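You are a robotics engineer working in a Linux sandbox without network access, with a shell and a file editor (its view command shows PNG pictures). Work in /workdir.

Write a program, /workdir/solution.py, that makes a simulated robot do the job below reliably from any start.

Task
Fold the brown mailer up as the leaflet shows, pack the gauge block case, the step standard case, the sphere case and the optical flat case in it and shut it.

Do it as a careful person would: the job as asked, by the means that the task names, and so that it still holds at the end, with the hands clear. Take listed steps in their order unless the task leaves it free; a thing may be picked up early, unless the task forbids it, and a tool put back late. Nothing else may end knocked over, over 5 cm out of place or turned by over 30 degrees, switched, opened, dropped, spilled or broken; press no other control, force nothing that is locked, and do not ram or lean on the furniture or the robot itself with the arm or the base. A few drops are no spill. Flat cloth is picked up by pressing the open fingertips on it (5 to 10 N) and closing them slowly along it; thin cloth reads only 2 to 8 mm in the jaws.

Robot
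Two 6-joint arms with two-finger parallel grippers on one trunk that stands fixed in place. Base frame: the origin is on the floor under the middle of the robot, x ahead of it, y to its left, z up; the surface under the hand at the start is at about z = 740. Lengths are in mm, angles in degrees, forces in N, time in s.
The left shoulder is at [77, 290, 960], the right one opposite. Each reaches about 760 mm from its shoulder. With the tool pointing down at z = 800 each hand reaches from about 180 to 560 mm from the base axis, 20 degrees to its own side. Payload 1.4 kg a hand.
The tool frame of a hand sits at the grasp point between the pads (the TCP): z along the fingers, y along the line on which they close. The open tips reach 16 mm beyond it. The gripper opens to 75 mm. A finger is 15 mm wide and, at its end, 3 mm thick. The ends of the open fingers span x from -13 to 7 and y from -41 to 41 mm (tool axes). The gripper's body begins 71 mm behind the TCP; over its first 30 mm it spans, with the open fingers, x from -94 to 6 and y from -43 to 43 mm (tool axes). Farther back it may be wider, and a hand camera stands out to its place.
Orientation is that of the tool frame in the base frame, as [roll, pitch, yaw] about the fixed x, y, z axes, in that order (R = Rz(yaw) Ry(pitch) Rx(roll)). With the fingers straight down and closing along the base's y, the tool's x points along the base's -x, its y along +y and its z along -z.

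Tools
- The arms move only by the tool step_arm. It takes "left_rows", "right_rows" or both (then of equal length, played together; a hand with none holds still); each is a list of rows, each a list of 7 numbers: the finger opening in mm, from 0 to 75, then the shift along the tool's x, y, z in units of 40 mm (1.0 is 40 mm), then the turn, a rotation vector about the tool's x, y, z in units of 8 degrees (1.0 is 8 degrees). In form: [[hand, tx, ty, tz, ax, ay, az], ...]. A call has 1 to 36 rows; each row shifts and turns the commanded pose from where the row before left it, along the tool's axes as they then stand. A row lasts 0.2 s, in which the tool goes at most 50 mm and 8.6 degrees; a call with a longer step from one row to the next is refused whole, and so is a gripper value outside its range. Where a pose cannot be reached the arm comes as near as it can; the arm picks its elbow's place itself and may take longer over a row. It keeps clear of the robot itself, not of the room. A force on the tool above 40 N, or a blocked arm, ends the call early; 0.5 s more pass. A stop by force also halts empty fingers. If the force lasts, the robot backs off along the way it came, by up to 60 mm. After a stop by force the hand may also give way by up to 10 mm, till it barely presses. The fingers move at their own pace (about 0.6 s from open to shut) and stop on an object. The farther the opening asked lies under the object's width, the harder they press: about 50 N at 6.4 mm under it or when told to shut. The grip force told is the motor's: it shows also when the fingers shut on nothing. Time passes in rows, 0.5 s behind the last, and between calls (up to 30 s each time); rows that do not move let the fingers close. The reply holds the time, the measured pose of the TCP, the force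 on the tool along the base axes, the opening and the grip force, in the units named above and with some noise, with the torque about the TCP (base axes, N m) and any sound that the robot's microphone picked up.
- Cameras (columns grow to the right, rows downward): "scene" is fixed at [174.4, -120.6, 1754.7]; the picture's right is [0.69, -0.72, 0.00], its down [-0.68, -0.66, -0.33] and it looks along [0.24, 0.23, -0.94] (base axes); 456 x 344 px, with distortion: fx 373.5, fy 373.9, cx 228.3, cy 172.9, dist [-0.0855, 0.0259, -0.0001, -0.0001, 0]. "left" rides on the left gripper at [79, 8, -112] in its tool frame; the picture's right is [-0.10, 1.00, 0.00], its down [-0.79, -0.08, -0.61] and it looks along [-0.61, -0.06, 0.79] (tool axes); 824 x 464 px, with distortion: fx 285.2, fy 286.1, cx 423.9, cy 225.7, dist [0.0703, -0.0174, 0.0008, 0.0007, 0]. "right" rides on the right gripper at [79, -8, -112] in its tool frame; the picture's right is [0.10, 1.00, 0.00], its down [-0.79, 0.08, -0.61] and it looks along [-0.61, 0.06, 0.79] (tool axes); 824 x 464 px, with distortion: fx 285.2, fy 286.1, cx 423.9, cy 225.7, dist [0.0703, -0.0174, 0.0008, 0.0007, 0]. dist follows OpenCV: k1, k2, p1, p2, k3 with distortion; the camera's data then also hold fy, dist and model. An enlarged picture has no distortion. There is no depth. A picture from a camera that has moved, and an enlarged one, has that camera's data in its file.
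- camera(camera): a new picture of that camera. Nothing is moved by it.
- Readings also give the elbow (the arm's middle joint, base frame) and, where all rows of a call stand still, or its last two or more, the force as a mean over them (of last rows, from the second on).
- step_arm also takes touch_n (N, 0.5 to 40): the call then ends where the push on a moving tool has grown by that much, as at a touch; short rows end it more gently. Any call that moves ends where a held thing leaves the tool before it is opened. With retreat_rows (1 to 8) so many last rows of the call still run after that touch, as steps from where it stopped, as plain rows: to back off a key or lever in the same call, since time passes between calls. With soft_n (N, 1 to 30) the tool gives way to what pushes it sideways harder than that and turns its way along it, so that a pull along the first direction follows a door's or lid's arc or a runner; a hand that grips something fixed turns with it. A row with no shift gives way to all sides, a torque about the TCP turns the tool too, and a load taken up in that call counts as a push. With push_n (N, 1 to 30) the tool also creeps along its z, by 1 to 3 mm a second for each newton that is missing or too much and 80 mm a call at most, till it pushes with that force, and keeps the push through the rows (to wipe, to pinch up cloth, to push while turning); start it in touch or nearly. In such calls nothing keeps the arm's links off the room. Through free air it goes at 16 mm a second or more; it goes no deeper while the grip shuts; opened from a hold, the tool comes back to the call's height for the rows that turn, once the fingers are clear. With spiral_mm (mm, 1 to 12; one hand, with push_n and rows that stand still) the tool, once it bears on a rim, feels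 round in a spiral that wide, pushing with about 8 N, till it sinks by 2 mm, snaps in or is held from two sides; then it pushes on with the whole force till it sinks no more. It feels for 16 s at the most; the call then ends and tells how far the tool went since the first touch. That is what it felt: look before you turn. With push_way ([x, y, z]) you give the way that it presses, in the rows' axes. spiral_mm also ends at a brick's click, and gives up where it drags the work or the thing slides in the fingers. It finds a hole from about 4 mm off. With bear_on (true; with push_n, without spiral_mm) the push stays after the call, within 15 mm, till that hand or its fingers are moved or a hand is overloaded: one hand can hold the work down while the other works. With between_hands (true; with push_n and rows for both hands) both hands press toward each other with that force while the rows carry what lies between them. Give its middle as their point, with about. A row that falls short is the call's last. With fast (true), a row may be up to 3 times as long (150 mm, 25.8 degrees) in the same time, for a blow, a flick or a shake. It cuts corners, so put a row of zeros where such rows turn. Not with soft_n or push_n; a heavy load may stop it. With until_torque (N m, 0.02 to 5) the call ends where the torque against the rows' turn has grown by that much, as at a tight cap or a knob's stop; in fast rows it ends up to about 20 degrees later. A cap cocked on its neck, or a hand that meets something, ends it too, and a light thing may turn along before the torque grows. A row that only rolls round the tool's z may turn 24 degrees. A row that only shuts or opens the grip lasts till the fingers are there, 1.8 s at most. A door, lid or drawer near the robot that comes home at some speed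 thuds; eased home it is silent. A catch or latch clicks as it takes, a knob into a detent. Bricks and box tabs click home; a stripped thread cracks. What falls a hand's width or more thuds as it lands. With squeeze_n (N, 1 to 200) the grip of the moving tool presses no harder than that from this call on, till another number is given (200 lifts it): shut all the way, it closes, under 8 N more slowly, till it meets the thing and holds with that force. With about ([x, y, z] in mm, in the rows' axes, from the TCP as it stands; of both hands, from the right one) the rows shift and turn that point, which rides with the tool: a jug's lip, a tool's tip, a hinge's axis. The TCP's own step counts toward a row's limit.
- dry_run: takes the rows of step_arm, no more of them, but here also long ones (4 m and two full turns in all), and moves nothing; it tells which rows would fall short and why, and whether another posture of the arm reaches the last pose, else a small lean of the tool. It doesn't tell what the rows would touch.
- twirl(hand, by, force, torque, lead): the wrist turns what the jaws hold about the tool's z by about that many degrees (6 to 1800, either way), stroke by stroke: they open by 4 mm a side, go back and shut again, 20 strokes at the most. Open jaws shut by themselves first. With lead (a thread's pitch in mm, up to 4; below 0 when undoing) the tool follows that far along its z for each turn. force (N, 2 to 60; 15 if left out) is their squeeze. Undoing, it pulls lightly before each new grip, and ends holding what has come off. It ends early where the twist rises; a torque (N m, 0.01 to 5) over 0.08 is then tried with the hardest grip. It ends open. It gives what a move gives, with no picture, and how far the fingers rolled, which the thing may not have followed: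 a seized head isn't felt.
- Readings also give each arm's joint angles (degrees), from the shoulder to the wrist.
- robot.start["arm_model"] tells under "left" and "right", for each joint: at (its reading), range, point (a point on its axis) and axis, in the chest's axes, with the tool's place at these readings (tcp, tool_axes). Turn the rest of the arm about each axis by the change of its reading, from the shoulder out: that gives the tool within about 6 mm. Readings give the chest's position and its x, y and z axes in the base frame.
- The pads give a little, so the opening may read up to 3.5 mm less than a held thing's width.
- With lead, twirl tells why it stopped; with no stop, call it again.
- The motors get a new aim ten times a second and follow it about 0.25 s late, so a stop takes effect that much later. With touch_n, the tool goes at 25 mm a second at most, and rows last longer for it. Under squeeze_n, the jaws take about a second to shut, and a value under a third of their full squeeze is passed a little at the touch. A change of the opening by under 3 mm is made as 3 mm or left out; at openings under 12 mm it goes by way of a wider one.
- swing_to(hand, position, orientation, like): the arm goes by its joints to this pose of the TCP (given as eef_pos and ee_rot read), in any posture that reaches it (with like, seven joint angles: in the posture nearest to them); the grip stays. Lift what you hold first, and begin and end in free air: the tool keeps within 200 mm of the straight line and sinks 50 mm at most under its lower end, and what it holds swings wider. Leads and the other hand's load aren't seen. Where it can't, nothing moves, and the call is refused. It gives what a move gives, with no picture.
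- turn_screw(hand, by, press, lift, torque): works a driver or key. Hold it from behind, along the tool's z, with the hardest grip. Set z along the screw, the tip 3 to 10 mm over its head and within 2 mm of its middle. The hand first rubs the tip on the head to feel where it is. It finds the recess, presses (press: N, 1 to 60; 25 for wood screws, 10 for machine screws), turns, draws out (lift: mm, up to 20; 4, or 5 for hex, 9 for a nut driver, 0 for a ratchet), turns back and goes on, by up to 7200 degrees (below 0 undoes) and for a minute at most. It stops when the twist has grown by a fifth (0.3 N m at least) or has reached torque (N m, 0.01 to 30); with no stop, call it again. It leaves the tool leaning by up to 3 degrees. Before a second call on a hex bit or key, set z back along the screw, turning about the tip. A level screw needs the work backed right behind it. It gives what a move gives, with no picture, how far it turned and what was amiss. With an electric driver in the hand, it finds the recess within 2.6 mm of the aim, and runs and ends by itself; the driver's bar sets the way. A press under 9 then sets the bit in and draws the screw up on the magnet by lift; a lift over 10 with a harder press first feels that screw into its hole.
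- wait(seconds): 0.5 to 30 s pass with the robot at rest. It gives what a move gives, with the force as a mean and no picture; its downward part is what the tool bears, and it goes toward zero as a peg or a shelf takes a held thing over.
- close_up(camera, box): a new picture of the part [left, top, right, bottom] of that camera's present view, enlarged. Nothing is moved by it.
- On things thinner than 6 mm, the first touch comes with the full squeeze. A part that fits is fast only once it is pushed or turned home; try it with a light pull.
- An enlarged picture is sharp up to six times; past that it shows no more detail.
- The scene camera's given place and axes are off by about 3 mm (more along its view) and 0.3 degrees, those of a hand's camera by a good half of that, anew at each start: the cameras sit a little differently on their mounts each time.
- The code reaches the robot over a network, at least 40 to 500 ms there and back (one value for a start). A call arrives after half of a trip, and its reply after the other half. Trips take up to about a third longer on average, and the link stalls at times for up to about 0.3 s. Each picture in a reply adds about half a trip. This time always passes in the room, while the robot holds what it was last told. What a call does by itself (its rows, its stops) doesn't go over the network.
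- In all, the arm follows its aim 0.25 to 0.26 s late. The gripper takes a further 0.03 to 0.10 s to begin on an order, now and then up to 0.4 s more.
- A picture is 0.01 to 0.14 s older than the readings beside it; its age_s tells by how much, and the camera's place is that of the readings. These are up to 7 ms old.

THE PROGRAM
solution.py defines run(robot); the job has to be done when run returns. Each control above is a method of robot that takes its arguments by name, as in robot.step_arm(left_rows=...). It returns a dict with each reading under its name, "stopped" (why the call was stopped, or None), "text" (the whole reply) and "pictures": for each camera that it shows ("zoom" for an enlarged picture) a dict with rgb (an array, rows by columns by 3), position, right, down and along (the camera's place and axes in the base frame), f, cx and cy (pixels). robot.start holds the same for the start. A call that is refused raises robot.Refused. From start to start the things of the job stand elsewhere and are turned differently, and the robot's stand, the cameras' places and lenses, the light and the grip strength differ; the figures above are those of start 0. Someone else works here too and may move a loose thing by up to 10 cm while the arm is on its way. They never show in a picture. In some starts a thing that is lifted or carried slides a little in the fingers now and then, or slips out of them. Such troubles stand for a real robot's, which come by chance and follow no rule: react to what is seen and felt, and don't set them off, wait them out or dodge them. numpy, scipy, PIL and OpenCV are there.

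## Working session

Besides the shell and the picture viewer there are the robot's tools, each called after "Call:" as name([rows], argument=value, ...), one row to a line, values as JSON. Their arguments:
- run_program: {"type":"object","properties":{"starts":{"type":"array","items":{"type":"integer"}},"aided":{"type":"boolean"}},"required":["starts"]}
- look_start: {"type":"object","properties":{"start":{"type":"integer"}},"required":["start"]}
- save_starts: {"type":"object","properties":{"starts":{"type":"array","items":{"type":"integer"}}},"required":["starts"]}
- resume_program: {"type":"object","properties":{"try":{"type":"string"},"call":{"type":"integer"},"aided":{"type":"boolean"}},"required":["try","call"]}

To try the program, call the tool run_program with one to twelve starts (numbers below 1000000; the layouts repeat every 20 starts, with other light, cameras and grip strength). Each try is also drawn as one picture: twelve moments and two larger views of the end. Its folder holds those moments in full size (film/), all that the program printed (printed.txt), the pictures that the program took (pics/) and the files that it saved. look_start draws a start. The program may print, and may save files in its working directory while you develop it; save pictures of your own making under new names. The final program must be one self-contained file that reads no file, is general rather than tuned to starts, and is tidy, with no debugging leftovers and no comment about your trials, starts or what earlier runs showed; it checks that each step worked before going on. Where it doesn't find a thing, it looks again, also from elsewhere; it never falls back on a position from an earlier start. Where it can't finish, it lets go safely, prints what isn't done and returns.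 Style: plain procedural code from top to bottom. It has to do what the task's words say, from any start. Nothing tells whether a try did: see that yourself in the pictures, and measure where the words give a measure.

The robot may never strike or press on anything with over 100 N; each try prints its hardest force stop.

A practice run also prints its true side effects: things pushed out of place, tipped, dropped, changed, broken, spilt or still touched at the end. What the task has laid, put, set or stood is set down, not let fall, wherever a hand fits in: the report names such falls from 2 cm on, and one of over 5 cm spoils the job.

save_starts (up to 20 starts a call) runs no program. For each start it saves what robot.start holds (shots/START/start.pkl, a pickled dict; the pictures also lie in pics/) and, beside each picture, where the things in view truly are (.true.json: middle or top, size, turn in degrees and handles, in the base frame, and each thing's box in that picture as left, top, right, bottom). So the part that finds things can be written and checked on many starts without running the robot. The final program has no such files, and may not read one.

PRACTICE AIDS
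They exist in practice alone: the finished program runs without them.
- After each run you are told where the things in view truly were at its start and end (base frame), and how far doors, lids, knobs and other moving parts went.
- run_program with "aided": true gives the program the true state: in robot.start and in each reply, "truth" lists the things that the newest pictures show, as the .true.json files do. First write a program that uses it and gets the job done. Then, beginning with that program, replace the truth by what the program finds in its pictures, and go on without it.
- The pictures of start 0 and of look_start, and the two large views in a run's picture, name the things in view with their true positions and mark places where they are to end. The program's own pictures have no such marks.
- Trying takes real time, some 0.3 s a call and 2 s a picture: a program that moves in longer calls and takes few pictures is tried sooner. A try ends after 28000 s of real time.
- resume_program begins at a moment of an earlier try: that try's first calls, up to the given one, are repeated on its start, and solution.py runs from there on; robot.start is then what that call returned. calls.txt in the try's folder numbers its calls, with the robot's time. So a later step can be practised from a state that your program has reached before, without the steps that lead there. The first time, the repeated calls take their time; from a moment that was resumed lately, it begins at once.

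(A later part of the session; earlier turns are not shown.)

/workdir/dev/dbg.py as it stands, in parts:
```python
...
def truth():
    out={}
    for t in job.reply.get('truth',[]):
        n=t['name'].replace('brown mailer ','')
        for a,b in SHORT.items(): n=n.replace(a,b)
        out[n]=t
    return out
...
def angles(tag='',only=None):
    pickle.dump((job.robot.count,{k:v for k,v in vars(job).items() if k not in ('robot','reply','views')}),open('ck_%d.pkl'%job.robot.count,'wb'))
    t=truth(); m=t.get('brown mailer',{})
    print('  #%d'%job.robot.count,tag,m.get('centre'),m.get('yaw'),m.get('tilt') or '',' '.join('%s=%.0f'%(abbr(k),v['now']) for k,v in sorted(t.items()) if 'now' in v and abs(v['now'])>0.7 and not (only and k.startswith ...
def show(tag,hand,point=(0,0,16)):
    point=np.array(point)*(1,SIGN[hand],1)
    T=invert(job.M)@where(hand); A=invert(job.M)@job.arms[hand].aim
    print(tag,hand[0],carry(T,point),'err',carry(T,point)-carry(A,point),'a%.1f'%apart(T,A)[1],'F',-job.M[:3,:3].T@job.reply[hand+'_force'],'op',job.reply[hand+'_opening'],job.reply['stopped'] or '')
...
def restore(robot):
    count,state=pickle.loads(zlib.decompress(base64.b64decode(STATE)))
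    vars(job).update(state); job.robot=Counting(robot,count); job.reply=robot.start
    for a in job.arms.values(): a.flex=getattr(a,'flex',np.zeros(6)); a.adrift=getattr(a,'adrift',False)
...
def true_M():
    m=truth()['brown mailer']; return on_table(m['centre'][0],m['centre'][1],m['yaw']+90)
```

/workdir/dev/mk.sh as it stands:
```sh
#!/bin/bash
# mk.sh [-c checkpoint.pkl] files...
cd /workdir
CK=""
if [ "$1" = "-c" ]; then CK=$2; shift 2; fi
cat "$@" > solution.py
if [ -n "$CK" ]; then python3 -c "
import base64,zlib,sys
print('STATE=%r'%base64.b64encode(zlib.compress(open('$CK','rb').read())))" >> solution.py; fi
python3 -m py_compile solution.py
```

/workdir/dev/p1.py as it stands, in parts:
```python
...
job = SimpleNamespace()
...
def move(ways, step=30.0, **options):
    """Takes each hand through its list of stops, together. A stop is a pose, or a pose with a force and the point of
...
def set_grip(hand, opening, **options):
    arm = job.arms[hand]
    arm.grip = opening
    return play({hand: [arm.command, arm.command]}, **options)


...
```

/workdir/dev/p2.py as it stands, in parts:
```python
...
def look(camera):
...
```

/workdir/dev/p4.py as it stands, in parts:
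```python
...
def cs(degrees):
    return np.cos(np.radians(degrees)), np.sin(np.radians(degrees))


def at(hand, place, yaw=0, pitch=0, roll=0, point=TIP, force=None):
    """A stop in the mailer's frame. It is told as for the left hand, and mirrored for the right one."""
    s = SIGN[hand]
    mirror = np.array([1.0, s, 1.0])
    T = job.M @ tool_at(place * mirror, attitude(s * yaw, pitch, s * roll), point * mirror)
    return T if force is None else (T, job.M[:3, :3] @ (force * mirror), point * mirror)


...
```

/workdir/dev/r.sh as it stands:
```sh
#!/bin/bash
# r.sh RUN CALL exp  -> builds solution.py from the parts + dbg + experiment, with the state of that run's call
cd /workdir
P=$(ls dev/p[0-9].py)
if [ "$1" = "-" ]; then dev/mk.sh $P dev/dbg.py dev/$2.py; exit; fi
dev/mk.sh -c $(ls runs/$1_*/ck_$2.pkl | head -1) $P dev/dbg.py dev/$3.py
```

```bash
cd /workdir; cat dev/e22.py; echo ------; cat dev/e23_ok.py; for r in 042 043; do echo == $r; cut -c1-170 runs/${r}_*/printed.txt | tail -32; done
```

```text
def snd():
    t=job.reply['text']
    print('   text:',[l[:120] for l in t.split('\n') if not any(k in l for k in ('_pos','_rot','_force','torque','opening','angles','elbow','chest','t:'))])
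def run(robot):
    restore(robot); hand='right'
    job.M=true_M()
    stop=lambda w,F,u=-20: at(hand,(u,85,w),0,22,0,(3,0,16),(0,0,-F))
    move({hand:[stop(8,0)]*3},step=8,squeeze_n=20); show('20',hand,(3,0,16)); angles(); snd()
    move({hand:[stop(8,0)]*6},step=8,squeeze_n=50); show('50',hand,(3,0,16)); angles(); snd()
    set_grip(hand,20); show('open',hand,(3,0,16)); angles(); snd()
    move({hand:[stop(35,0,-8)]*3},step=8); show('up',hand,(3,0,16)); angles()
    job.arms[hand].grip=0
    move({hand:[stop(35,0,-8)]*8},step=8,squeeze_n=15); show('15',hand,(3,0,16)); angles(); snd()
    for F in (10,20,30):
        move({hand:[stop(33,F,-8)]*3},step=12); show('F%d'%F,hand,(3,0,16)); angles(); snd()
    job.robot.close_up(camera=hand,box=[280,0,560,260])
------
def run(robot):
    restore(robot); hand='right'
    job.M=true_M()
    def stop(v,w,roll,inward,down): return at(hand,(-12,v,w),0,22,roll,(3,job.arms[hand].grip/2,16),(0,-inward,-down))
    def arc(a,r,roll,radial,along):
        c,s=cs(a); return (88.2+r*c,1.5+r*s,roll,radial*c+along*s,radial*s-along*c)
    def go(*stops,step=8,**o):
        move({hand:[stop(*s) for s in stops]},step=step,**o); show(str(np.round(stops[-1][:2])),hand,(3,job.arms[hand].grip/2,16)); angles()
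    go((153,14,-10,0,0),(152,1,-10,1,2),(149,1,-10,5,1))
    go(*[arc(a,60,roll,5,1.8) for a,roll in ((0,-10),(8,-12),(16,-16),(25,-22),(35,-30),(50,-42),(65,-50),(78,-55))],step=12)
    job.robot.wait(seconds=3)
    go(arc(55,62,-55,0,0),arc(35,72,-55,0,0),(150,20,-55,0,0),(128,20,-55,0,0),step=15)
    go(*[arc(a,45,-55,0,2.2) for a in (45,60,78)],step=12)
    if truth()['right outer']['now']<60: return
    for op in (55,38):
        job.arms[hand].grip=op; go(arc(76,45,-50,0,2))
    go((89.7,46,-45,2,0))
    job.arms[hand].grip=28
    go((89.7,46,-42,2,0))
    go((89.7,38,-35,2,3))
    go((89.7,28,-20,2.5,6))
    go((89.7,16,0,3,5))
    job.arms[hand].grip=0
    move({hand:[at(hand,(-12,85,14),0,22,0,(3,0,16),(0,0,0))]*8},step=8,squeeze_n=8); show('pinch',hand,(3,0,16)); angles()
    set_grip(hand,25); angles('open')
== 042
up r [  -7.6 -134.6   65.5] err [0.4 2.8 0.9] a0.9 F [ 0.6  1.2 -0.1] op 55.0 
  #246  [396.0, 0.0, 741.0] -88.0  back=81 front=82 Lbaear=88 Lfrear=90 Rbaear=85 Rfrear=88 Rinn=38 Rout=55 Rtop=56
60 r [  -7.4 -110.3   61.4] err [ 0.6  7.2 -0.7] a1.6 F [ 1.6  1.7 -1.2] op 44.9 
  #247  [396.0, 0.0, 741.0] -88.0  back=81 front=82 Lbaear=88 Lfrear=90 Rbaear=85 Rfrear=88 Rinn=38 Rout=64 Rtop=60
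80 r [  -7.6 -110.7   57.6] err [0.4 2.7 1.9] a0.8 F [ 1.1  2.7 -5.3] op 44.9 
  #248  [396.0, 0.0, 741.0] -88.0  back=81 front=82 Lbaear=88 Lfrear=90 Rbaear=85 Rfrear=88 Rinn=32 Rout=62 Rtop=72
100 r [  -7.  -113.2   55.5] err [ 1.  -1.1  5. ] a0.8 F [ 1.3  3.  -8.7] op 45.1 
  #249  [396.0, 0.0, 741.0] -88.0  back=81 front=82 Lbaear=88 Lfrear=90 Rbaear=88 Rfrear=88 Rinn=32 Rout=58 Rtop=79
120 r [  -6.3 -110.7   57.3] err [1.7 3.  9.3] a1.1 F [  3.5   2.2 -10.5] op 45.1 
  #250  [396.0, 0.0, 741.0] -88.0  back=81 front=82 Lbaear=88 Lfrear=90 Rbaear=96 Rfrear=90 Rinn=34 Rout=61 Rtop=77
(30, 48) r [ -7.6 -58.4  60.3] err [ 0.4  1.3 12.3] a0.8 F [  2.3   3.7 -11.9] op 30.4 
  #251  [396.0, 0.0, 741.0] -88.0  back=84 front=84 Lbaear=88 Lfrear=90 Rbaear=121 Rfrear=116 Rinn=22 Rout=72 Rtop=86
(26, 38) r [ -7.3 -60.5  59.6] err [ 0.7  3.2 21.6] a0.7 F [  4.4   3.6 -21.4] op 26.6 
  #252  [396.0, 0.0, 741.0] -88.0  back=85 front=85 Lbaear=88 Lfrear=90 Rbaear=123 Rfrear=118 Rinn=16 Rout=74 Rtop=90
(26, 26) r [ -7.2 -59.8  59.2] err [ 0.8  3.9 33.2] a0.8 F [  5.9   4.2 -27.3] op 26.6 
  #253  [396.0, 0.0, 741.0] -88.0  back=85 front=85 Lbaear=88 Lfrear=90 Rbaear=125 Rfrear=120 Rinn=13 Rout=74 Rtop=93
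(24, 14) r [ -8.2 -61.7  54.6] err [-0.2  4.  40.6] a0.9 F [  9.2   5.6 -30. ] op 24.4 
  #254  [397.0, 0.0, 741.0] -88.0  back=86 front=86 Lbaear=88 Lfrear=90 Rbaear=126 Rfrear=122 Rinn=12 Rout=75 Rtop=93
pinch r [ -4.4 -79.   57.5] err [ 3.6  6.  45.5] a2.3 F [  7.2   2.2 -27.3] op 11.7 
  #255  [397.0, 0.0, 741.0] -88.0  back=86 front=86 Lbaear=88 Lfrear=90 Rbaear=127 Rfrear=123 Rinn=13 Rout=76 Rtop=93
  #256 open [397.0, 0.0, 741.0] -88.0  back=86 front=86 Lbaear=88 Lfrear=90 Rbaear=111 Rfrear=108 Rinn=14 Rout=73 Rtop=93
== 043
up r [  -8.7 -131.9   44.9] err [-0.7  0.2  2.2] a0.8 F [ 0.2  1.5 -2. ] op 55.0 
  #246  [396.0, 0.0, 741.0] -88.0  back=81 front=82 Lbaear=88 Lfrear=90 Rbaear=85 Rfrear=88 Rinn=38 Rout=54 Rtop=49
(116, 40) r [  -8.8 -109.6   44.6] err [-0.8  6.4  4.6] a2.0 F [ 1.4  1.7 -1.6] op 49.9 
  #247  [396.0, 0.0, 741.0] -88.0  back=81 front=82 Lbaear=88 Lfrear=90 Rbaear=85 Rfrear=88 Rinn=37 Rout=67 Rtop=51
(100, 46) r [ -8.9 -93.4  49.4] err [-0.9  6.6  3.4] a1.9 F [ 1.   2.4 -1.2] op 42.2 
  #248  [396.0, 0.0, 741.0] -88.0  back=80 front=82 Lbaear=88 Lfrear=90 Rbaear=88 Rfrear=88 Rinn=31 Rout=83 Rtop=42
(89, 48) r [ -9.3 -85.8  51.4] err [-1.3  3.2  3.4] a1.4 F [-0.6  3.2 -3.5] op 35.2 
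  #249  [396.0, 0.0, 741.0] -88.0  back=80 front=82 Lbaear=88 Lfrear=90 Rbaear=98 Rfrear=99 Rinn=28 Rout=92 Rtop=39
(89, 38) r [ -8.7 -86.4  39.2] err [-0.7  2.6  1.2] a0.6 F [-0.3  1.3 -2.5] op 36.1 
  #250  [396.0, 0.0, 741.0] -88.0  back=80 front=82 Lbaear=88 Lfrear=90 Rbaear=102 Rfrear=104 Rinn=36 Rout=92 Rtop=59
(89, 32) r [ -8.5 -86.9  34.3] err [-0.5  2.1  2.3] a1.3 F [ 0.3  3.2 -6.5] op 29.3 
  #251  [396.0, 0.0, 741.0] -88.0  back=80 front=82 Lbaear=88 Lfrear=90 Rbaear=98 Rfrear=100 Rinn=56 Rout=92 Rtop=72
STOPPED 252 stopped in row 3 (right hand): the held thing left the tool; the commanded pose is now the measured one
(89, 24) r [ -6.7 -87.3  28.9] err [0. 0. 0.] a0.0 F [-0.3  0.8 -1.1] op 26.6 stopped in row 3 (right hand): the held thing left the tool; the commanded pose is now the m
  #252  [398.0, -1.0, 741.0] -88.0  back=80 front=82 Lbaear=88 Lfrear=90 Rbaear=94 Rfrear=92 Rinn=77 Rout=90 Rtop=70
(89, 14) r [ -9.9 -86.8   8.1] err [-1.9  2.2 -5.9] a0.9 F [-1.3  1.7 -4.2] op 24.2 
  #253  [398.0, 0.0, 741.0] -88.0  back=80 front=82 Lbaear=88 Lfrear=90 Rbaear=91 Rfrear=90 Rinn=98 Rout=90 Rtop=66
pinch r [ -8.7 -83.3   6.6] err [-0.7  1.7 -5.4] a0.5 F [-0.5 -0.3 -0.3] op 8.8 
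  #254  [398.0, 0.0, 742.0] -88.0  back=81 front=82 Lbaear=88 Lfrear=90 Rbaear=90 Rfrear=90 Rinn=113 Rout=90 Rtop=67
  #255 open [398.0, 0.0, 741.0] -88.0  back=81 front=82 Lbaear=88 Lfrear=90 Rbaear=89 Rfrear=89 Rinn=110 Rout=90 Rtop=62
```

```bash
cd /workdir; for r in 048 049 052 054; do echo == $r; cut -c1-150 runs/${r}_*/printed.txt | sed 's/\[[0-9., ]*\] -[0-9.]* //' | tail -44; done
```

```text
== 048
[149   1] r [ -14.8 -144.7    0.3] err [-2.8  4.3 -0.7] a1.4 F [ 2.8  4.7 -2.5] op 75.0 
  #245   back=80 front=82 Lbaear=88 Lfrear=90 Rbaear=85 Rfrear=88 Rinn=16 Rtop=77
[101.  60.] r [ -15.1 -105.4   56.5] err [-3.1 -4.7 -3.7] a1.6 F [ 1.2  3.7 -4.6] op 74.4 
  #246   back=80 front=82 Lbaear=88 Lfrear=90 Rbaear=85 Rfrear=88 Rinn=16 Rout=71 Rtop=72
[128  20] r [  -9.6 -130.1   20.8] err [ 2.4 -2.1  0.8] a0.5 F [-0.3  0.9  0. ] op 74.6 
  #248   back=80 front=82 Lbaear=88 Lfrear=90 Rbaear=85 Rfrear=88 Rinn=16 Rout=45 Rtop=78
[98. 46.] r [-11.2 -96.4  48.1] err [0.8 1.1 2.6] a1.0 F [1.2 1.7 0.1] op 74.8 
  #249   back=80 front=82 Lbaear=88 Lfrear=90 Rbaear=87 Rfrear=88 Rinn=16 Rout=80 Rtop=72
[99. 45.] r [ -9.5 -95.7  50.8] err [2.5 3.4 5.7] a1.3 F [-0.5  2.4  0.8] op 54.8 
  #250   back=80 front=82 Lbaear=88 Lfrear=90 Rbaear=87 Rfrear=88 Rinn=15 Rout=81 Rtop=72
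[99. 45.] r [ -8.4 -94.6  48.9] err [3.6 4.5 3.8] a1.4 F [ 1.   1.1 -1.6] op 37.8 
  #251   back=80 front=82 Lbaear=88 Lfrear=90 Rbaear=88 Rfrear=88 Rinn=15 Rout=84 Rtop=72
[90. 46.] r [ -8.8 -89.2  47.9] err [3.2 0.5 1.9] a0.8 F [ 0.1  2.6 -0.2] op 37.8 
  #252   back=80 front=82 Lbaear=88 Lfrear=90 Rbaear=90 Rfrear=89 Rinn=15 Rout=88 Rtop=71
[90. 46.] r [ -8.8 -87.6  49. ] err [3.2 2.1 3. ] a1.1 F [-0.4  1.7  0.8] op 27.9 
  #253   back=80 front=82 Lbaear=88 Lfrear=90 Rbaear=93 Rfrear=90 Rinn=15 Rout=90 Rtop=68
[90. 38.] r [ -7.7 -87.3  42.8] err [4.3 2.4 4.8] a1.5 F [ 1.5  3.4 -4.3] op 28.2 
  #254   back=80 front=82 Lbaear=88 Lfrear=90 Rbaear=95 Rfrear=92 Rinn=29 Rout=91 Rtop=73
[90. 28.] r [ -6.5 -86.4  34.8] err [5.5 3.3 6.8] a1.7 F [-0.   1.7 -7.4] op 28.4 
  #255   back=81 front=82 Lbaear=88 Lfrear=90 Rbaear=96 Rfrear=94 Rinn=55 Rout=91 Rtop=78
[90. 16.] r [ -6.4 -86.6  18.6] err [5.6 3.1 2.6] a1.6 F [ 0.8  3.7 -4. ] op 28.2 
  #256   back=82 front=82 Lbaear=88 Lfrear=90 Rbaear=94 Rfrear=94 Rinn=77 Rout=91 Rtop=78
pinch r [ -4.7 -80.   16.8] err [7.3 5.  2.8] a1.5 F [-0.4 -0.6 -1.5] op 18.7 
  #257   back=82 front=82 Lbaear=88 Lfrear=90 Rbaear=89 Rfrear=89 Rinn=87 Rout=89 Rtop=81
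  #258 open  back=82 front=83 Lbaear=88 Lfrear=90 Rbaear=89 Rfrear=89 Rinn=83 Rout=89 Rtop=83
== 049
pinch r [ -4.7 -80.   16.8] err [7.3 5.  2.8] a1.8 F [-0.  -0.4  0. ] op 17.6 
  #258   back=82 front=82 Lbaear=88 Lfrear=90 Rbaear=89 Rfrear=89 Rinn=90 Rout=89 Rtop=79
pinch r [ -5.  -80.8  16.9] err [7.  4.2 2.9] a1.8 F [ 0.6  0.5 -0.9] op 14.1 
  #259   back=82 front=82 Lbaear=88 Lfrear=90 Rbaear=90 Rfrear=90 Rinn=101 Rout=90 Rtop=72
pinch r [ -4.8 -83.6  16.7] err [7.2 1.4 2.7] a1.3 F [-0.8 -1.2 -0.9] op 8.6 
  #260   back=82 front=82 Lbaear=88 Lfrear=90 Rbaear=90 Rfrear=90 Rinn=111 Rout=90 Rtop=69
  #261 open  back=82 front=82 Lbaear=88 Lfrear=90 Rbaear=89 Rfrear=89 Rinn=107 Rout=90 Rtop=70
== 052
pinch r [ -4.7 -83.8  17. ] err [ 0.3  0.2 -0. ] a0.2 F [1.7 0.2 0.1] op 8.8 
  #261 16.4  back=82 front=82 Lbaear=88 Lfrear=90 Rfrear=90 Rinn=111 Rout=90 Rtop=69
pinch r [ -4.7 -83.8  17. ] err [ 0.3  0.2 -0. ] a0.2 F [ 1.6  0.1 -0.6] op 9.0 
  #262 10.4  back=82 front=82 Lbaear=88 Lfrear=90 Rfrear=90 Rinn=111 Rout=90 Rtop=70
pinch r [ -4.2 -84.4  17.2] err [ 0.8 -0.4  0.2] a0.3 F [ 0.6 -0.7 -8.8] op 9.0 
  #263 10.9  back=82 front=82 Lbaear=88 Lfrear=90 Rfrear=90 Rinn=106 Rout=90 Rtop=74
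NOTE 264 heard : click, click
pinch r [ -3.9 -84.9  16.5] err [ 1.1 -0.9 -0.5] a0.4 F [  1.2  -0.8 -16.6] op 9.2 
  #264 11.5  back=87 front=87 Lbaear=88 Lfrear=90 Rfrear=90 Rinn=98 Rout=90 Rtop=83
pinch r [ -4.7 -84.1  12.2] err [ 0.3 -0.1 -4.8] a0.4 F [-1.   0.3 -5.2] op 9.5 
  #265 6.1  back=87 front=88 Lbaear=88 Lfrear=90 Rfrear=90 Rinn=96 Rout=90 Rtop=84
pinch r [ -4.9 -84.   11.8] err [ 0.1 -0.  -5.2] a0.4 F [ 0.2 -0.7 -1.1] op 9.5 
  #266 6.0  back=87 front=88 Lbaear=88 Lfrear=90 Rfrear=90 Rinn=96 Rout=90 Rtop=84
  #267 open  back=88 front=88 Lbaear=88 Lfrear=90 Rfrear=90 Rinn=96 Rout=90 Rtop=84
== 054
  #276 held [397.0, -1.0, 741.0] -88.0  back=88 front=88 Lbaear=88 Lfrear=90 lid=-1 Rbaear=90 Rfrear=90 Rinn=96 Rout=90 Rtop=84
settled l [ -8.5 214.1   9.6] err [-0.5  0.1 -0.4] a0.2 F [ 0.8 -0.9  0. ] op 74.6 
landed l [ -7.5 214.4   1.6] err [0.5 0.4 1.6] a0.2 F [ 0.4  0.4 -6.2] op 74.6 
 l [-13.2 215.1  11.5] err [-1.2  0.1 -0.5] a0.3 F [-0.3  0.  -0.9] op 74.6 
  #282  [397.0, -1.0, 741.0] -88.0  back=88 front=88 Lfrear=90 Linn=19 Ltop=9
 l [-11.2 156.4  20.9] err [0.8 6.4 1.9] a1.4 F [ 0.3 -4.5 -3.4] op 75.0 
  #283  [397.0, -1.0, 741.0] -88.0  front=88 Lbaear=88 Lfrear=89 Linn=53 Ltop=30
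 l [-11.4 109.6  19.7] err [  0.6 -25.4   2.7] a4.9 F [ 2.1 -2.3 -3.4] op 74.8 
  #284  [397.0, -1.0, 741.0] -88.0  back=88 front=88 Lbaear=88 Lfrear=89 Linn=113
 l [ -3.3 130.5  10.1] err [  8.7 -18.5   9.1] a4.6 F [ 0.5 -3.2 -3.4] op 74.8 
  #286  [397.0, -1.0, 741.0] -88.0  front=88 Lbaear=88 Lfrear=89 Linn=133 Ltop=44
 l [-27.  100.4  47.7] err [-15.   -0.3 -12.5] a3.5 F [-0.6  0.5 -1.7] op 74.6 
  #287   back=88 front=88 Lbaear=88 Lfrear=89 Linn=77 Lwin=1
 l [-13.5 128.2  21.1] err [-1.5  0.2  1.1] a0.1 F [ 1.3 -0.1 -1.8] op 74.6 
  #289   front=88 Lbaear=88 Lfrear=89 Linn=32 Ltop=8
 l [-12.1  91.2  52.1] err [-0.1 -6.3  6.6] a2.1 F [0.2 0.9 1.3] op 74.6 
  #290   back=88 front=88 Lbaear=88 Lfrear=89 Lwin=1
 l [-11.3  91.4  50.8] err [ 0.7 -7.5  6.6] a2.2 F [0.2 0.3 1.8] op 54.6 
  #291   back=88 front=88 Lbaear=88 Lfrear=89 Lwin=1
 l [-11.   91.7  51.9] err [ 1.  -7.1  7.8] a2.0 F [-0.7  0.3 -0.4] op 37.6 
  #292   back=88 front=88 Lbaear=88 Lfrear=89 Lwin=1
 l [-12.   83.1  50. ] err [ 0.  -6.6  5. ] a1.9 F [ 0.4 -0.2  0.9] op 37.6 
  #293   back=88 front=88 Lbaear=88 Lfrear=90 Lwin=1
 l [-11.6  76.4  11.3] err [  0.4 -13.3  -4.7] a3.2 F [ 0.1 -2.  -0.3] op 27.5 
  #294   back=88 front=91 Lbaear=87 Lfrear=52 Ltop=17
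 l [-9.  82.1 15.7] err [ 1.  -2.4 -1.3] a0.8 F [-0.7  0.8  0.4] op 1.1 
  #295   front=91 Lbaear=86 Lfrear=58 Linn=55 Ltop=17
 l [-9.  82.2 15.7] err [ 1.  -2.3 -1.3] a0.8 F [-0.7  0.5 -0.9] op 1.1 
  #296   front=91 Lbaear=86 Lfrear=58 Linn=55 Ltop=17
 l [-9.  82.2 15.7] err [ 1.  -2.3 -1.3] a0.8 F [-0.6  1.1 -0.1] op 1.1 
  #297   front=91 Lbaear=86 Lfrear=58 Linn=55 Ltop=17
 l [-19.5  89.5   6.1] err [ -9.5   5.  -10.9] a1.9 F [ -0.5   0.6 -13.3] op 0.0 
  #298   front=90 Lbaear=86 Lfrear=13 Linn=55 Ltop=17
 l [-10.6  87.   13.2] err [-0.6  2.5 -3.8] a0.4 F [-0.4  0.3  0.8] op 0.0 
  #299   front=90 Lbaear=86 Lfrear=38 Linn=55 Ltop=17
  #304 sides  Lbaear=86 Lfrear=38 Linn=55 Ltop=17 Lwin=1 Rfrear=90 Rinn=95 Rout=90 Rtop=84
```

```bash
cd /workdir; ls runs/043_*/ | head -30; for r in 044 045 047; do echo == $r; cut -c1-150 runs/${r}_*/printed.txt | sed 's/\[[0-9., ]*\] -[0-9.]* //; s/Lbaear=88 Lfrear=90//' | head -22; done
```

```text
calls.txt
ck_246.pkl
ck_247.pkl
ck_248.pkl
ck_249.pkl
ck_250.pkl
ck_251.pkl
ck_252.pkl
ck_253.pkl
ck_254.pkl
ck_255.pkl
film
film.png
pics
printed.txt
solution.py
== 044
up r [  -8.9 -130.6   43. ] err [-0.9  0.2  1.8] a0.6 F [ 0.8  1.5 -3.6] op 55.0 
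  #246   back=81 front=82  Rbaear=85 Rfrear=88 Rinn=38 Rout=54 Rtop=49
(116, 39) r [  -9.  -116.2   50.1] err [-1.  -0.2 11.1] a1.3 F [ 3.5  7.1 -9.5] op 44.0 
  #247 22.0  back=81 front=82  Rbaear=85 Rfrear=88 Rinn=35 Rout=59 Rtop=48
(100, 45) r [ -8.2 -90.4  58.5] err [-0.2  9.6 13.5] a3.5 F [ 1.   2.7 -5.4] op 31.7 
  #248 23.5  back=80 front=82  Rbaear=89 Rfrear=89 Rinn=22 Rout=88 Rtop=29
(89, 48) r [ -8.4 -84.9  58.8] err [-0.4  4.1 10.8] a2.8 F [ 0.9  4.3 -8.5] op 21.3 
  #249 23.8  back=80 front=82  Rbaear=103 Rfrear=107 Rinn=21 Rout=92 Rtop=28
(89, 41) r [ -7.5 -83.7  59. ] err [ 0.5  5.3 18. ] a3.2 F [  4.    5.7 -19.1] op 20.7 
  #250 21.9  back=80 front=81  Rbaear=114 Rfrear=122 Rinn=20 Rout=94 Rtop=28
(89, 35) r [ -7.4 -74.6  57.9] err [ 0.6 14.4 22.9] a5.5 F [  3.5   2.9 -16.6] op 22.7 
  #251 23.5  back=70 front=71  Rbaear=147 Rfrear=148 Rinn=19 Rout=103 Rtop=26
(89, 28) r [ -7.7 -61.8  52.3] err [ 0.3 27.2 24.3] a7.4 F [  4.2   0.4 -14.8] op 23.1 
  #252 23.7  back=51 front=51  Rbaear=157 Rfrear=158 Rinn=18 Rout=118 Rtop=24
(89, 16) r [ -7.1 -54.2  46.1] err [ 0.9 34.8 30.1] a7.6 F [  6.1   0.3 -19.5] op 25.7 
  #253 21.1  back=34 front=34  Rbaear=150 Rfrear=151 Rinn=20 Rout=128 Rtop=31
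pinch r [ -1.2 -44.2  43.1] err [ 6.8 40.8 31.1] a9.2 F [  6.5  -3.1 -13.1] op 0.0 
  #254   back=20 front=22  Rbaear=144 Rfrear=144 Rinn=18 Rout=135 Rtop=39
  #255 open  back=18 front=20  Rbaear=142 Rfrear=142 Rinn=18 Rout=134 Rtop=25
== 045
(151, 14) r [  -6.  -199.1   10.3] err [  2.  -48.1  -3.7] a10.1 F [-1.9 12.2 -2.8] op 75.0 
  #241   back=76 front=82  Rbaear=85 Rfrear=88 Rinn=6 Rtop=4
STOPPED 242 stopped in row 3 (left hand): the force on the tool passed its limit at 40 N (the readings are from after the stop); the commanded pose is
(141, 12) r [ -10.3 -197.8    5.8] err [0. 0. 0.] a0.0 F [ 2.1  1.2 -0.7] op 74.6 stopped in row 3 (left hand): the force on the tool passed its limit
  #242   back=76 front=82 Lbaear=87 Lfrear=90 Rbaear=84 Rfrear=88 Rinn=12 Rtop=9
(149, 1) r [  -2.1 -147.3    2.4] err [5.9 1.7 1.4] a2.5 F [ 1.2  7.9 -1.6] op 75.0 
  #244   back=76 front=82 Lbaear=87 Lfrear=90 Rbaear=84 Rfrear=87 Rinn=15 Rtop=8
(138.5, 27.5) r [  -1.7 -116.7   33.1] err [ 6.3 21.8  5.6] a6.0 F [-0.8  0.   1.2] op 74.8 
  #245   back=76 front=82 Lbaear=87 Lfrear=90 Rbaear=84 Rfrear=87 Rinn=26 Rout=8 Rtop=21
(98, 45) r [ -4.3 -93.5  48.2] err [3.7 4.5 3.2] a2.8 F [ 1.9  3.2 -1.6] op 74.8 
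  #246   back=76 front=82 Lbaear=87 Lfrear=90 Rbaear=84 Rfrear=87 Rinn=39 Rout=14 Rtop=38
(98, 45) r [ -2.9 -90.9  49.3] err [5.1 7.1 4.3] a3.1 F [ 1.2  2.2 -2. ] op 51.9 
  #247   back=76 front=82 Lbaear=87 Lfrear=89 Rbaear=84 Rfrear=87 Rinn=36 Rout=19 Rtop=40
(98, 45) r [ -2.5 -91.2  49.1] err [5.5 6.8 4.1] a3.3 F [-0.   1.5 -1.9] op 29.9 
  #248   back=76 front=82 Lbaear=87 Lfrear=89 Rbaear=84 Rfrear=87 Rinn=33 Rout=21 Rtop=37
(89.7, 46) r [ -2.  -88.1  48.4] err [6.  1.6 2.4] a2.8 F [-0.   4.6 -0.4] op 27.5 
  #249   back=76 front=82 Lbaear=87 Lfrear=89 Rbaear=84 Rfrear=87 Rinn=34 Rout=19 Rtop=41
(89.7, 38) r [ -2.  -88.1  37.3] err [ 6.   1.6 -0.7] a2.2 F [-0.2  2.5 -2. ] op 27.1 
  #250   back=76 front=82 Lbaear=87 Lfrear=89 Rbaear=84 Rfrear=87 Rinn=40 Rout=8 Rtop=54
(89.7, 28) r [ -2.  -81.4  28.7] err [6.  8.3 0.7] a3.0 F [ 0.8  1.4 -5.2] op 27.3 
  #251   back=76 front=82 Lbaear=87 Lfrear=89 Rbaear=84 Rfrear=87 Rinn=40 Rtop=75
(89.7, 16) r [ -2.6 -72.8  24. ] err [ 5.4 16.9  8. ] a4.5 F [ 2.7  2.5 -8.2] op 27.5 
== 047
(150, 19) r [ -10.8 -150.9   18.5] err [ 1.2 -0.9 -0.5] a0.4 F [-0.3  3.4 -3.1] op 75.0 
  #243   back=81 front=82  Rbaear=85 Rfrear=88 Rinn=29 Rtop=51
(135, 16) r [ -11.4 -117.3   14.7] err [ 0.6 17.7 -1.3] a3.1 F [ 2.6  4.1 -2.1] op 74.8 
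  #244   back=81 front=82  Rbaear=94 Rfrear=94 Rinn=23 Rtop=138
(149, 1) r [ -14.5 -144.7   -0.2] err [-2.5  4.3 -1.2] a1.4 F [ 2.6  5.8 -2.8] op 75.0 
  #246   back=80 front=82  Rbaear=85 Rfrear=88 Rinn=15 Rtop=81
(100, 45) r [  -5.3 -105.2   54. ] err [ 6.7 -5.2  9. ] a1.7 F [ 1.1  3.6 -5.1] op 74.4 
  #247   back=79 front=82  Rbaear=85 Rfrear=88 Rinn=15 Rout=67 Rtop=81
(100, 45) r [ -5.7 -93.4  60.9] err [ 6.3  6.6 15.9] a4.1 F [ 1.2  1.  -4.1] op 52.1 
  #248   back=79 front=82  Rbaear=86 Rfrear=88 Rinn=15 Rout=76 Rtop=83
(100, 45) r [ -8.5 -92.8  60.4] err [ 3.5  7.2 15.4] a3.9 F [ 1.3  0.2 -3.9] op 31.9 
  #249   back=79 front=82  Rbaear=82 Rfrear=88 Rinn=17 Rout=51 Rtop=93
(89.7, 46) r [ -9.7 -80.2  61.4] err [ 2.3  9.5 15.4] a3.9 F [ 2.2  2.8 -3.8] op 26.6 
  #250   back=79 front=82  Rbaear=105 Rfrear=98 Rinn=16 Rout=58 Rtop=94
(89.7, 38) r [ -9.9 -72.   60.7] err [ 2.1 17.7 22.7] a6.7 F [  1.6   3.3 -10.8] op 26.4 
  #251   back=82 front=84  Rbaear=126 Rfrear=123 Rinn=15 Rout=66 Rtop=94
(89.7, 28) r [-10.1 -67.8  59.3] err [ 1.9 21.9 31.3] a7.1 F [  6.2   6.3 -24. ] op 26.4 
  #252   back=85 front=86  Rbaear=146 Rfrear=145 Rinn=16 Rout=70 Rtop=93
(89.7, 16) r [-11.  -68.5  55.3] err [ 1.  21.2 39.3] a4.6 F [  9.8   5.1 -28.9] op 27.1 
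  #253   back=86 front=87  Rbaear=149 Rfrear=149 Rinn=16 Rout=71 Rtop=93
pinch r [ -8.7 -66.5  57.5] err [ 3.3 18.5 43.5] a4.4 F [  9.    0.7 -25.2] op 0.0 
  #254   back=86 front=87  Rbaear=150 Rfrear=149 Rinn=20 Rout=72 Rtop=89
```

```bash
cd /workdir; cat > dev/e25.py <<'E'
def run(robot):
    restore(robot); hand='right'
    job.M=true_M()
    def go(*stops, step=8, **options):
        move({hand: list(stops)}, step=step, **options); show(str(options.get('squeeze_n','')), hand, (3, 0, 16)); angles(only=hand)
    pinch = lambda down,w=20: [at(hand, (-10, 84.5, w), 0, 22, 0, (3, 0, 16), (0, 0, -down))] * 4
    go(*pinch(0)[:1])
    job.arms[hand].grip=0
    go(*pinch(0), squeeze_n=10)
    go(*pinch(0), squeeze_n=40)
    for S,F in ((9,18),(14,26),(19,33)):
        go(*pinch(0), squeeze_n=S)
        go(*pinch(F), squeeze_n=S)
        if 'heard' in job.reply or truth()['right top']['now']>80: break
    go(*pinch(0), squeeze_n=200)
    set_grip(hand,30); angles('open')
E
dev/r.sh 043 255 e25
```

```text
(no output)
```

Call:
resume_program(try="043_start0", call=255, aided=true)

```text
start 0: the program ran to its end; ended at 581 s after 11 calls; force stops 0; side effects: cal box is still touched; cal box right inner is still touched; picture: runs/055_start0/film.png
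truly, at the start (base frame, mm): brown mailer middle [403.0, 18.0, 741.0], turned -92.0 degrees; gauge block case middle [297.0, 298.0, 750.0], turned -86.0 degrees; brown mailer inside top [407.0, 18.0, 743.0], turned -92.0 degrees; step standard case middle [411.0, 315.0, 749.0], turned 153.0 degrees; sphere case middle [566.0, -237.0, 752.0], turned 96.0 degrees; optical flat case middle [372.0, -298.0, 749.0], turned -82.0 degrees; brown mailer right front ear middle [317.0, -87.0, 741.0], turned to -0.0 degrees (shut 90.0, open 0.0); brown mailer right wall top middle [397.0, -132.0, 741.0], turned to 0.0 degrees (shut 90.0, open 0.0); brown mailer right inner wall middle [395.0, -163.0, 741.0], turned to 0.0 degrees (shut 90.0, open 0.0); brown mailer right outer wall middle [398.0, -99.0, 741.0], turned to -0.0 degrees (shut 90.0, open 0.0); brown mailer left front ear middle [326.0, 130.0, 741.0], turned to -0.0 degrees (shut 90.0, open 0.0); brown mailer front wall middle [321.0, 22.0, 741.0], turned to 0.0 degrees (shut 90.0, open 0.0); brown mailer left outer wall middle [408.0, 136.0, 741.0], turned to -0.0 degrees (shut 90.0, open 0.0); brown mailer left wall top middle [410.0, 168.0, 741.0], turned to 0.0 degrees (shut 90.0, open 0.0); brown mailer left inner wall middle [411.0, 200.0, 741.0], turned to 0.0 degrees (shut 90.0, open 0.0); brown mailer right back ear middle [480.0, -94.0, 741.0], turned to 0.0 degrees (shut 90.0, open 0.0)
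truly, at the end (base frame, mm): brown mailer middle [397.0, -4.0, 741.0], turned -88.0 degrees; gauge block case middle [297.0, 298.0, 750.0], turned -86.0 degrees; brown mailer inside top [401.0, -4.0, 743.0], turned -88.0 degrees; step standard case middle [411.0, 315.0, 749.0], turned 153.0 degrees; sphere case middle [566.0, -237.0, 752.0], turned 96.0 degrees; optical flat case middle [372.0, -298.0, 749.0], turned -82.0 degrees; brown mailer right outer wall middle [400.0, -93.0, 771.0], turned to 89.2 degrees (shut 90.0, open 0.0); brown mailer right inner wall middle [399.0, -80.0, 776.0], turned to 106.3 degrees (shut 90.0, open 0.0); brown mailer right front ear middle [365.0, -90.0, 772.0], turned to 89.3 degrees (shut 90.0, open 0.0); brown mailer right wall top middle [400.0, -90.0, 801.0], turned to 58.6 degrees (shut 90.0, open 0.0); brown mailer left front ear middle [360.0, 80.0, 772.0], turned to 89.8 degrees (shut 90.0, open 0.0); brown mailer right back ear middle [434.0, -88.0, 772.0], turned to 89.3 degrees (shut 90.0, open 0.0); brown mailer front wall middle [339.0, -6.0, 770.0], turned to 81.6 degrees (shut 90.0, open 0.0); brown mailer left back ear middle [430.0, 83.0, 772.0], turned to 87.5 degrees (shut 90.0, open 0.0); brown mailer left outer wall middle [394.0, 113.0, 742.0], turned to 0.2 degrees (shut 90.0, open 0.0); brown mailer back wall middle [456.0, -2.0, 770.0], turned to 81.4 degrees (shut 90.0, open 0.0)
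truly, parts that move: brown mailer right front ear turns from 90 (shut) to 0 (open) degrees: -0 at the start, -0 to 104.5 on the way, 89.3 at the end; brown mailer right wall top turns from 90 (shut) to 0 (open) degrees: 0 at the start, 0 to 72.1 on the way, 58.6 at the end; brown mailer right inner wall turns from 90 (shut) to 0 (open) degrees: 0 at the start, 0 to 117.1 on the way, 106.3 at the end; brown mailer right outer wall turns from 90 (shut) to 0 (open) degrees: -0 at the start, -0 to 92.1 on the way, 89.2 at the end; brown mailer left front ear turns from 90 (shut) to 0 (open) degrees: -0 at the start, -0 to 90 on the way, 89.8 at the end; brown mailer front wall turns from 90 (shut) to 0 (open) degrees: 0 at the start, 0 to 82.1 on the way, 81.6 at the end; brown mailer left outer wall turns from 90 (shut) to 0 (open) degrees: -0 at the start, -0 to 0.2 on the way, 0.2 at the end; brown mailer left wall top turns from 90 (shut) to 0 (open) degrees: 0 at the start, -0.1 to 0 on the way, -0.1 at the end
 r [-11.6 -81.2  18. ] err [-1.6  3.3 -2. ] a1.0 F [-0.1 -0.3  0.1] op 24.9 
  #256  [397.0, -5.0, 742.0] -88.0  back=81 front=82 Rbaear=89 Rfrear=89 Rinn=102 Rout=89 Rtop=58
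10 r [-12.5 -86.3  17.9] err [-2.5 -1.8 -2.1] a0.5 F [0.1 0.2 0.4] op 9.0 
  #257  [397.0, -4.0, 742.0] -88.0  back=81 front=82 Rbaear=90 Rfrear=90 Rinn=117 Rout=90 Rtop=63
40 r [-12.2 -86.7  17.9] err [-2.2 -2.2 -2.1] a0.5 F [-0.7  0.4 -0.2] op 8.4 
  #258  [397.0, -4.0, 742.0] -88.0  back=81 front=82 Rbaear=90 Rfrear=90 Rinn=117 Rout=90 Rtop=63
9 r [-12.2 -86.7  17.9] err [-2.2 -2.2 -2.1] a0.5 F [-0.  -0.4 -0.1] op 8.4 
  #259  [397.0, -4.0, 742.0] -88.0  back=81 front=82 Rbaear=90 Rfrear=90 Rinn=117 Rout=90 Rtop=63
9 r [-12.3 -86.6  19.3] err [-2.3 -2.1 -0.7] a0.4 F [ -1.8   0.7 -16.1] op 8.4 
  #260  [397.0, -4.0, 741.0] -88.0  back=81 front=82 Rbaear=90 Rfrear=90 Rinn=117 Rout=90 Rtop=63
14 r [-11.6 -87.   18.2] err [-1.6 -2.5 -1.8] a0.5 F [ 1.7  1.3 -0.3] op 8.4 
  #261  [397.0, -4.0, 742.0] -88.0  back=81 front=82 Rbaear=90 Rfrear=90 Rinn=117 Rout=90 Rtop=63
14 r [-13.8 -89.3  18.2] err [-3.8 -4.8 -1.8] a1.0 F [  0.3   0.9 -25. ] op 8.4 
  #262  [397.0, -4.0, 741.0] -88.0  back=81 front=82 Rbaear=90 Rfrear=90 Rinn=117 Rout=90 Rtop=63
19 r [-12.4 -86.   17.7] err [-2.4 -1.5 -2.3] a0.5 F [-0.6  0.4 -0.4] op 8.4 
  #263  [397.0, -4.0, 742.0] -88.0  back=81 front=82 Rbaear=90 Rfrear=90 Rinn=117 Rout=90 Rtop=63
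19 r [-15.  -90.5  15.5] err [-5.  -6.  -4.5] a1.4 F [ -0.4  -1.  -29.6] op 8.4 
  #264  [397.0, -4.0, 741.0] -88.0  back=81 front=82 Rbaear=90 Rfrear=90 Rinn=117 Rout=90 Rtop=63
200 r [-12.6 -86.2  17.8] err [-2.6 -1.7 -2.2] a0.4 F [-1.2  0.4 -0.1] op 8.4 
  #265  [397.0, -4.0, 742.0] -88.0  back=82 front=82 Rbaear=90 Rfrear=90 Rinn=117 Rout=90 Rtop=63
  #266 open [397.0, -4.0, 741.0] -88.0  back=81 front=82 Lbaear=88 Lfrear=90 Rbaear=89 Rfrear=89 Rinn=106 Rout=89 Rtop=59
```

```bash
cd /workdir
awk '/^def side/,0' runs/043_*/solution.py | cut -c1-260 | grep -v '^STATE'; cat dev/geo.py
```

```text
# ================= offline geometry (dev only)
from scipy.spatial import cKDTree
def _poly_pts(poly,h):
    poly=np.array(poly,float); pts=[np.linspace(a,b,max(1,int(np.linalg.norm(b-a)/h*1.5)),endpoint=False) for a,b in zip(poly,np.roll(poly,-1,0))]
    lo,hi=poly.min(0),poly.max(0)
    g=[(x,y) for x in np.arange(lo[0],hi[0],h) for y in np.arange(lo[1],hi[1],h) if cv2.pointPolygonTest(poly.astype(np.float32),(x,y),False)>0]
    return np.vstack(pts+([np.array(g)] if g else []))
def _box(x,y,z,h=8):
    ax=[np.linspace(a,b,max(2,int((b-a)/h)+2)) for a,b in (x,y,z)]
    G=np.stack(np.meshgrid(*ax,indexing='ij'),-1); m=np.ones(G.shape[:3],bool); m[1:-1,1:-1,1:-1]=False
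    return G[m]
def _cyl(a,b,r,h=10):
    a,b=np.array(a,float),np.array(b,float); d=unit(b-a); e=unit(np.cross(d,[.3,.5,.8])); f=np.cross(d,e)
    ph=np.linspace(0,2*np.pi,int(6.3*r/h)+2,endpoint=False); ring=np.outer(np.cos(ph),e)+np.outer(np.sin(ph),f)
    return np.vstack([p+r*ring for p in np.linspace(a,b,int(np.linalg.norm(b-a)/h)+2)]+[a+r/2*ring,b+r/2*ring])
_F=_poly_pts([(6,16),(-6,16),(-22,-8),(-52,-35),(-90,-52),(-90,-62),(6,-62)],5)
_FT=np.interp(-_F[:,1],[-16,10,35,55],[2.7,8,18,27])
_BODY=np.vstack([_box((-94,7),(-48,48),(-85,-62)),_cyl((-44,0,-85),(-44,0,-135),30),_box((-20,95),(-12,12),(-135,-118)),_box((66,98),(-22,22),(-140,-105))])
def finger_pts(op): return np.vstack([np.c_[_F[:,0],s*(op/2+t),_F[:,1]] for s in (1,-1) for t in (0*_FT,_FT)])
def hand_pts(T,op): return carry(T,np.vstack([finger_pts(op),_BODY]))
def arm_pts(hand,q):
    T,ax,pt=chain(job.arms[hand],q); z=ax[5]*np.sign(ax[5]@T[:3,2]); w=pt[5]-z*35; out=unit(pt[4]-w)
    return np.vstack([_cyl(pt[5],pt[5]-z*62,31),_cyl(w,w+out*85,31),_cyl(pt[3]-ax[3]*36,pt[3]+ax[3]*36,33),_cyl(pt[3],w+out*60,28),_cyl(pt[3],pt[2]+(pt[3]-pt[2])*.1,36,16)])
PANEL_PTS={n:_poly_pts(PANELS[n][3],5) for n in NAMES}
def card_pts(ang,M=None):
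    fr=panel_frames(ang); M=job.M if M is None else M
    return {n:carry(M@fr[n],np.c_[p,np.full(len(p),1.5)]) for n,p in PANEL_PTS.items()}
def gap(A,B): return cKDTree(A).query(B,distance_upper_bound=150)[0].min()
Q0=np.array([25.0,45,80,45,90,0])
def examine(poses,ang=None,ops={},quiet=False,tag=''):
    """poses: hand -> stop. prints joints, room, clearances."""
    res={}; clouds={}; cmd={}
    for h,stop in poses.items():
        T,F,pt=stop if isinstance(stop,tuple) else (stop,np.zeros(3),np.zeros(3))
        a=job.arms[h]; q,short=solve_true(a,T,Q0); _,ax,P=chain(a,q)
        dq=jacobian(ax,P,carry(T,pt))[:3].T@F/1000/STIFFNESS; qc=q+dq
        room=-short if short>.5 else min(min((x-a.limits[:,0]).min(),(a.limits[:,1]-x).min(),x[2]-12) for x in (q,qc))
        H=hand_pts(T,ops.get(h,0)); A=arm_pts(h,q); clouds[h]=np.vstack([H,A]); Tc=chain(a,qc)[0]
        cmd[h]=(hand_pts(Tc,ops.get(h,0)),arm_pts(h,qc))
        far=np.linalg.norm(H-carry(T,(0,0,16)),axis=1)>ops.get(h,0)/2+14
        r=dict(q=q,room=room,off=apart(Tc,T),table=clouds[h][np.r_[far,np.ones(len(A),bool)]][:,2].min()-TABLE,minx=min(clouds[h][:len(H)+400,0].min(),cmd[h][0][:,0].min()))
        if ang is not None:
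            tr=cKDTree(clouds[h]); tf=cKDTree(clouds[h][np.r_[far,np.ones(len(A),bool)]])
            r['card']={n:round(tf.query(p,distance_upper_bound=60)[0].min()-1.5) for n,p in card_pts(ang).items() if tf.query(p,distance_upper_bound=14)[0].min()<14}
        res[h]=r
    if len(poses)==2:
        res['hands']=gap(clouds['left'],clouds['right']); res['cmd']=min(gap(cmd['left'][1],np.vstack(cmd['right'])),gap(cmd['right'][1],np.vstack(cmd['left'])))
    if not quiet:
        print(tag,*['%s q%s room %.0f off %.0f/%.0f tab %.0f x %.0f %s |'%(h[0],res[h]['q'].round().astype(int).tolist(),res[h]['room'],*res[h]['off'],res[h]['table'],res[h]['minx'],res[h].get('card','')) for h in poses],*['%s %.0f'%(k,min(res[k],999)) for k in ('hands','cmd') if k in res])
    res['clouds']=clouds
    return res
def draw(res,ang,size=420,scale=0.85):
    """three views in the mailer's frame: from the front, from the left, from above"""
    Mi=invert(job.M); ims=[]
    fr=panel_frames(ang)
    for ax in (((0,-1,0),(0,0,-1),(0,0,110)),((-1,0,0),(0,0,-1),(20,0,110)),((0,-1,0),(-1,0,0),(20,0,0))):
        im=np.full((size,size,3),255,np.uint8); A=np.array(ax[:2],float); P=lambda X:((X-ax[2])@A.T*scale+size/2)
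        for h,c in (('left',(230,150,150)),('right',(150,200,150))):
            if h in res['clouds']:
                for p in P(carry(Mi,res['clouds'][h])).astype(int): cv2.circle(im,tuple(p.tolist()),1,c,-1)
        for n in NAMES:
            o=np.array(PANELS[n][3],float); cv2.polylines(im,[(P(carry(fr[n],np.c_[o,np.full(len(o),1.5)]))*8).astype(np.int32)],True,(0,60,140),1,cv2.LINE_AA,shift=3)
        ims.append(im)
    return np.hstack(ims)
def offline(x=370,y=0,yaw=0):
    st=pickle.load(open('/workdir/shots/0/start.pkl','rb')); job.arms={h:make_arm(st,h) for h in HANDS}; job.M=on_table(x,y,yaw); job.angles={}
```

```bash
cd /workdir; tail -c 1800 runs/043_*/solution.py | cut -c1-260; grep -n "def over_side" -A8 runs/043_*/solution.py | cut -c1-200; grep -n "STATE" runs/043_*/solution.py | cut -c1-80
```

```text
3wJUV4aS5gX3l7D+xOFST73dCCFnL1XkGE3VBcpcDrs832GfFyXZHCNWoyUSQ/D39JYgXQ6ayweOx1H3yQ7TXkrPaF1rDy5ph7FZifZ1KVaTcMNrA3jxv4NQKdjXU5G7id6QN6y23VyC4o1+Vp6za2JrB3ct36XF4GmlegtnP82OzDYVpJJvFw3xZYujJF295TA1oqKno5SdrAaN0XTUYBejDocNQXUrA5xD/IVQlJ2T5jeHg5w3A4iqMHddRq9LV8GE
709:def over_side(hand, outer, rolled, opening, push=True):
710-    """The stop at which the inner fingertip bears on the outer face of a side flap's inner wall."""
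711-    top = max(20, rolled - 115)
712-    frame = panel_frames({'left outer': outer, 'left top': top, 'left inner': rolled - top})['left inner']
713-    roll = np.interp(outer + rolled, (40, 120, 180, 240), (0, -15, -15, 0))
714-    return at(hand, carry(frame, (-8, 190, -1.5)), 0, 22, roll, (3, -opening / 2 - 1.5, 16),
715-              frame[:3, 2] * np.interp(rolled, (60, 130), (2.6, 3.8)) if push else None)
716-
717-
799:    count,state=pickle.loads(zlib.decompress(base64.b64decode(STATE)))
824:STATE=b'eJzNWnk81N33J0sLkkIhIi2UslUiutdejS37VohhRoPJEoqaFopGyERFq5KEULKlO7ay
```

```bash
cd /workdir; sed -n '806,823p' runs/043_*/solution.py | cut -c1-260
```

```text
        if len(X)>2: cv2.polylines(im,[np.round(to_pixels(view.picture,X)*8).astype(np.int32)],True,(255,255,0),1,cv2.LINE_AA,shift=3)
    cv2.imwrite(name+'.png',im[...,::-1])
def at0(place,yaw=0,pitch=0,roll=0,point=(0,0,16),force=None):
    T=job.M@tool_at(place,attitude(yaw,pitch,roll),point)
    return T if force is None else (T,job.M[:3,:3]@np.asarray(force,float),np.asarray(point,float))
def true_M():
    m=truth()['brown mailer']; return on_table(m['centre'][0],m['centre'][1],m['yaw']+90)
def run(robot):
    restore(robot); hand='right'
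    job.M=true_M()
    def stop(v,w,roll,op,finger,inward,down): return at(hand,(-8,v,w),0,22,roll,(3,finger*op/2,16),(0,-inward,-down))
    move({hand:[stop(*a,55,-1,*f) for *a,f in ((200,16,-5,(1,0)),(176,34,-18,(1.5,-.5)),(150,58,-30,(1.5,-.5)),(120,76,-40,(1.5,0)),(90,78,-40,(1.5,1)))]},step=15); show('up',hand,(3,27.5,16)); angles()
    for v,w,roll,op,inward,down in ((116,40,-40,50,2.5,1),(100,46,-40,42,3,2.5),(89,48,-40,35,4,3.5),(89,38,-40,35,4,7),(89,32,-28,31,4,8),(89,24,-12,27,4,8),(89,14,0,25,3,7)):
        job.arms[hand].grip=op
        move({hand:stop(v,w,roll,op,1,inward,down)},step=8); show(str((v,w)),hand,(3,op/2,16)); angles()
    job.arms[hand].grip=0
    move({hand:[at(hand,(-8,85,12),0,22,0,(3,0,16),(0,0,-2))]*8},step=8,squeeze_n=8); show('pinch',hand,(3,0,16)); angles()
    set_grip(hand,25); angles('open')
```

```bash
cd /workdir; cat > dev/e25.py <<'E'
def by_side(hand, v, w, roll, inward=0, down=0, finger=1, u=-22):
    return at(hand, (u, v, w), 0, 25, roll, (4, finger * job.arms[hand].grip / 2, 16), (0, -inward, -down))
def round_side(hand, angle, radius, roll, radial=0, along=0, finger=1):
    c, s = cs(angle)
    return by_side(hand, 88.2 + radius * c, 1.5 + radius * s, roll, radial * c + along * s, radial * s - along * c, finger)
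def run(robot):
    restore(robot); hand='left'; arm=job.arms[hand]
    def go(*stops, step=8, **options):
        move({hand: list(stops)}, step=step, **options); show('', hand, (4, 0, 16)); angles(only=hand)
    arm.grip=44
    go(by_side(hand,222,10,-50),by_side(hand,188,12,-50),round_side(hand,20,100,-45,0,1),round_side(hand,45,100,-35,0,1),step=15)
    go(round_side(hand,45,55,-35,0,0,0),step=15)
    arm.grip=0
    go(*[round_side(hand,45,55,-35,0,1.5,0)]*6,squeeze_n=25)
    go(*[round_side(hand,a,55,r,0,1.7,0) for a,r in ((60,-20),(80,-2))])
    job.robot.wait(seconds=5)
    go(*[round_side(hand,a,r,roll,0,-f,0) for a,r,roll,f in ((60,56,0,0),(40,57,3,1),(20,58,8,2))])
    go(*[by_side(hand,*s,0) for s in ((146,5,12,0,3),(145.5,4,20,0,3),(145.5,4,20,0,3))],squeeze_n=200)
    job.robot.wait(seconds=10); angles(only=hand)
    arm.grip=25
    go(by_side(hand,145.5,6,15,0,0,0),by_side(hand,140,40,5,0,0,0),by_side(hand,135,115,0,0,0,0),step=15)
    look('left')
E
dev/r.sh 054 282 e25
```

```text
(no output)
```

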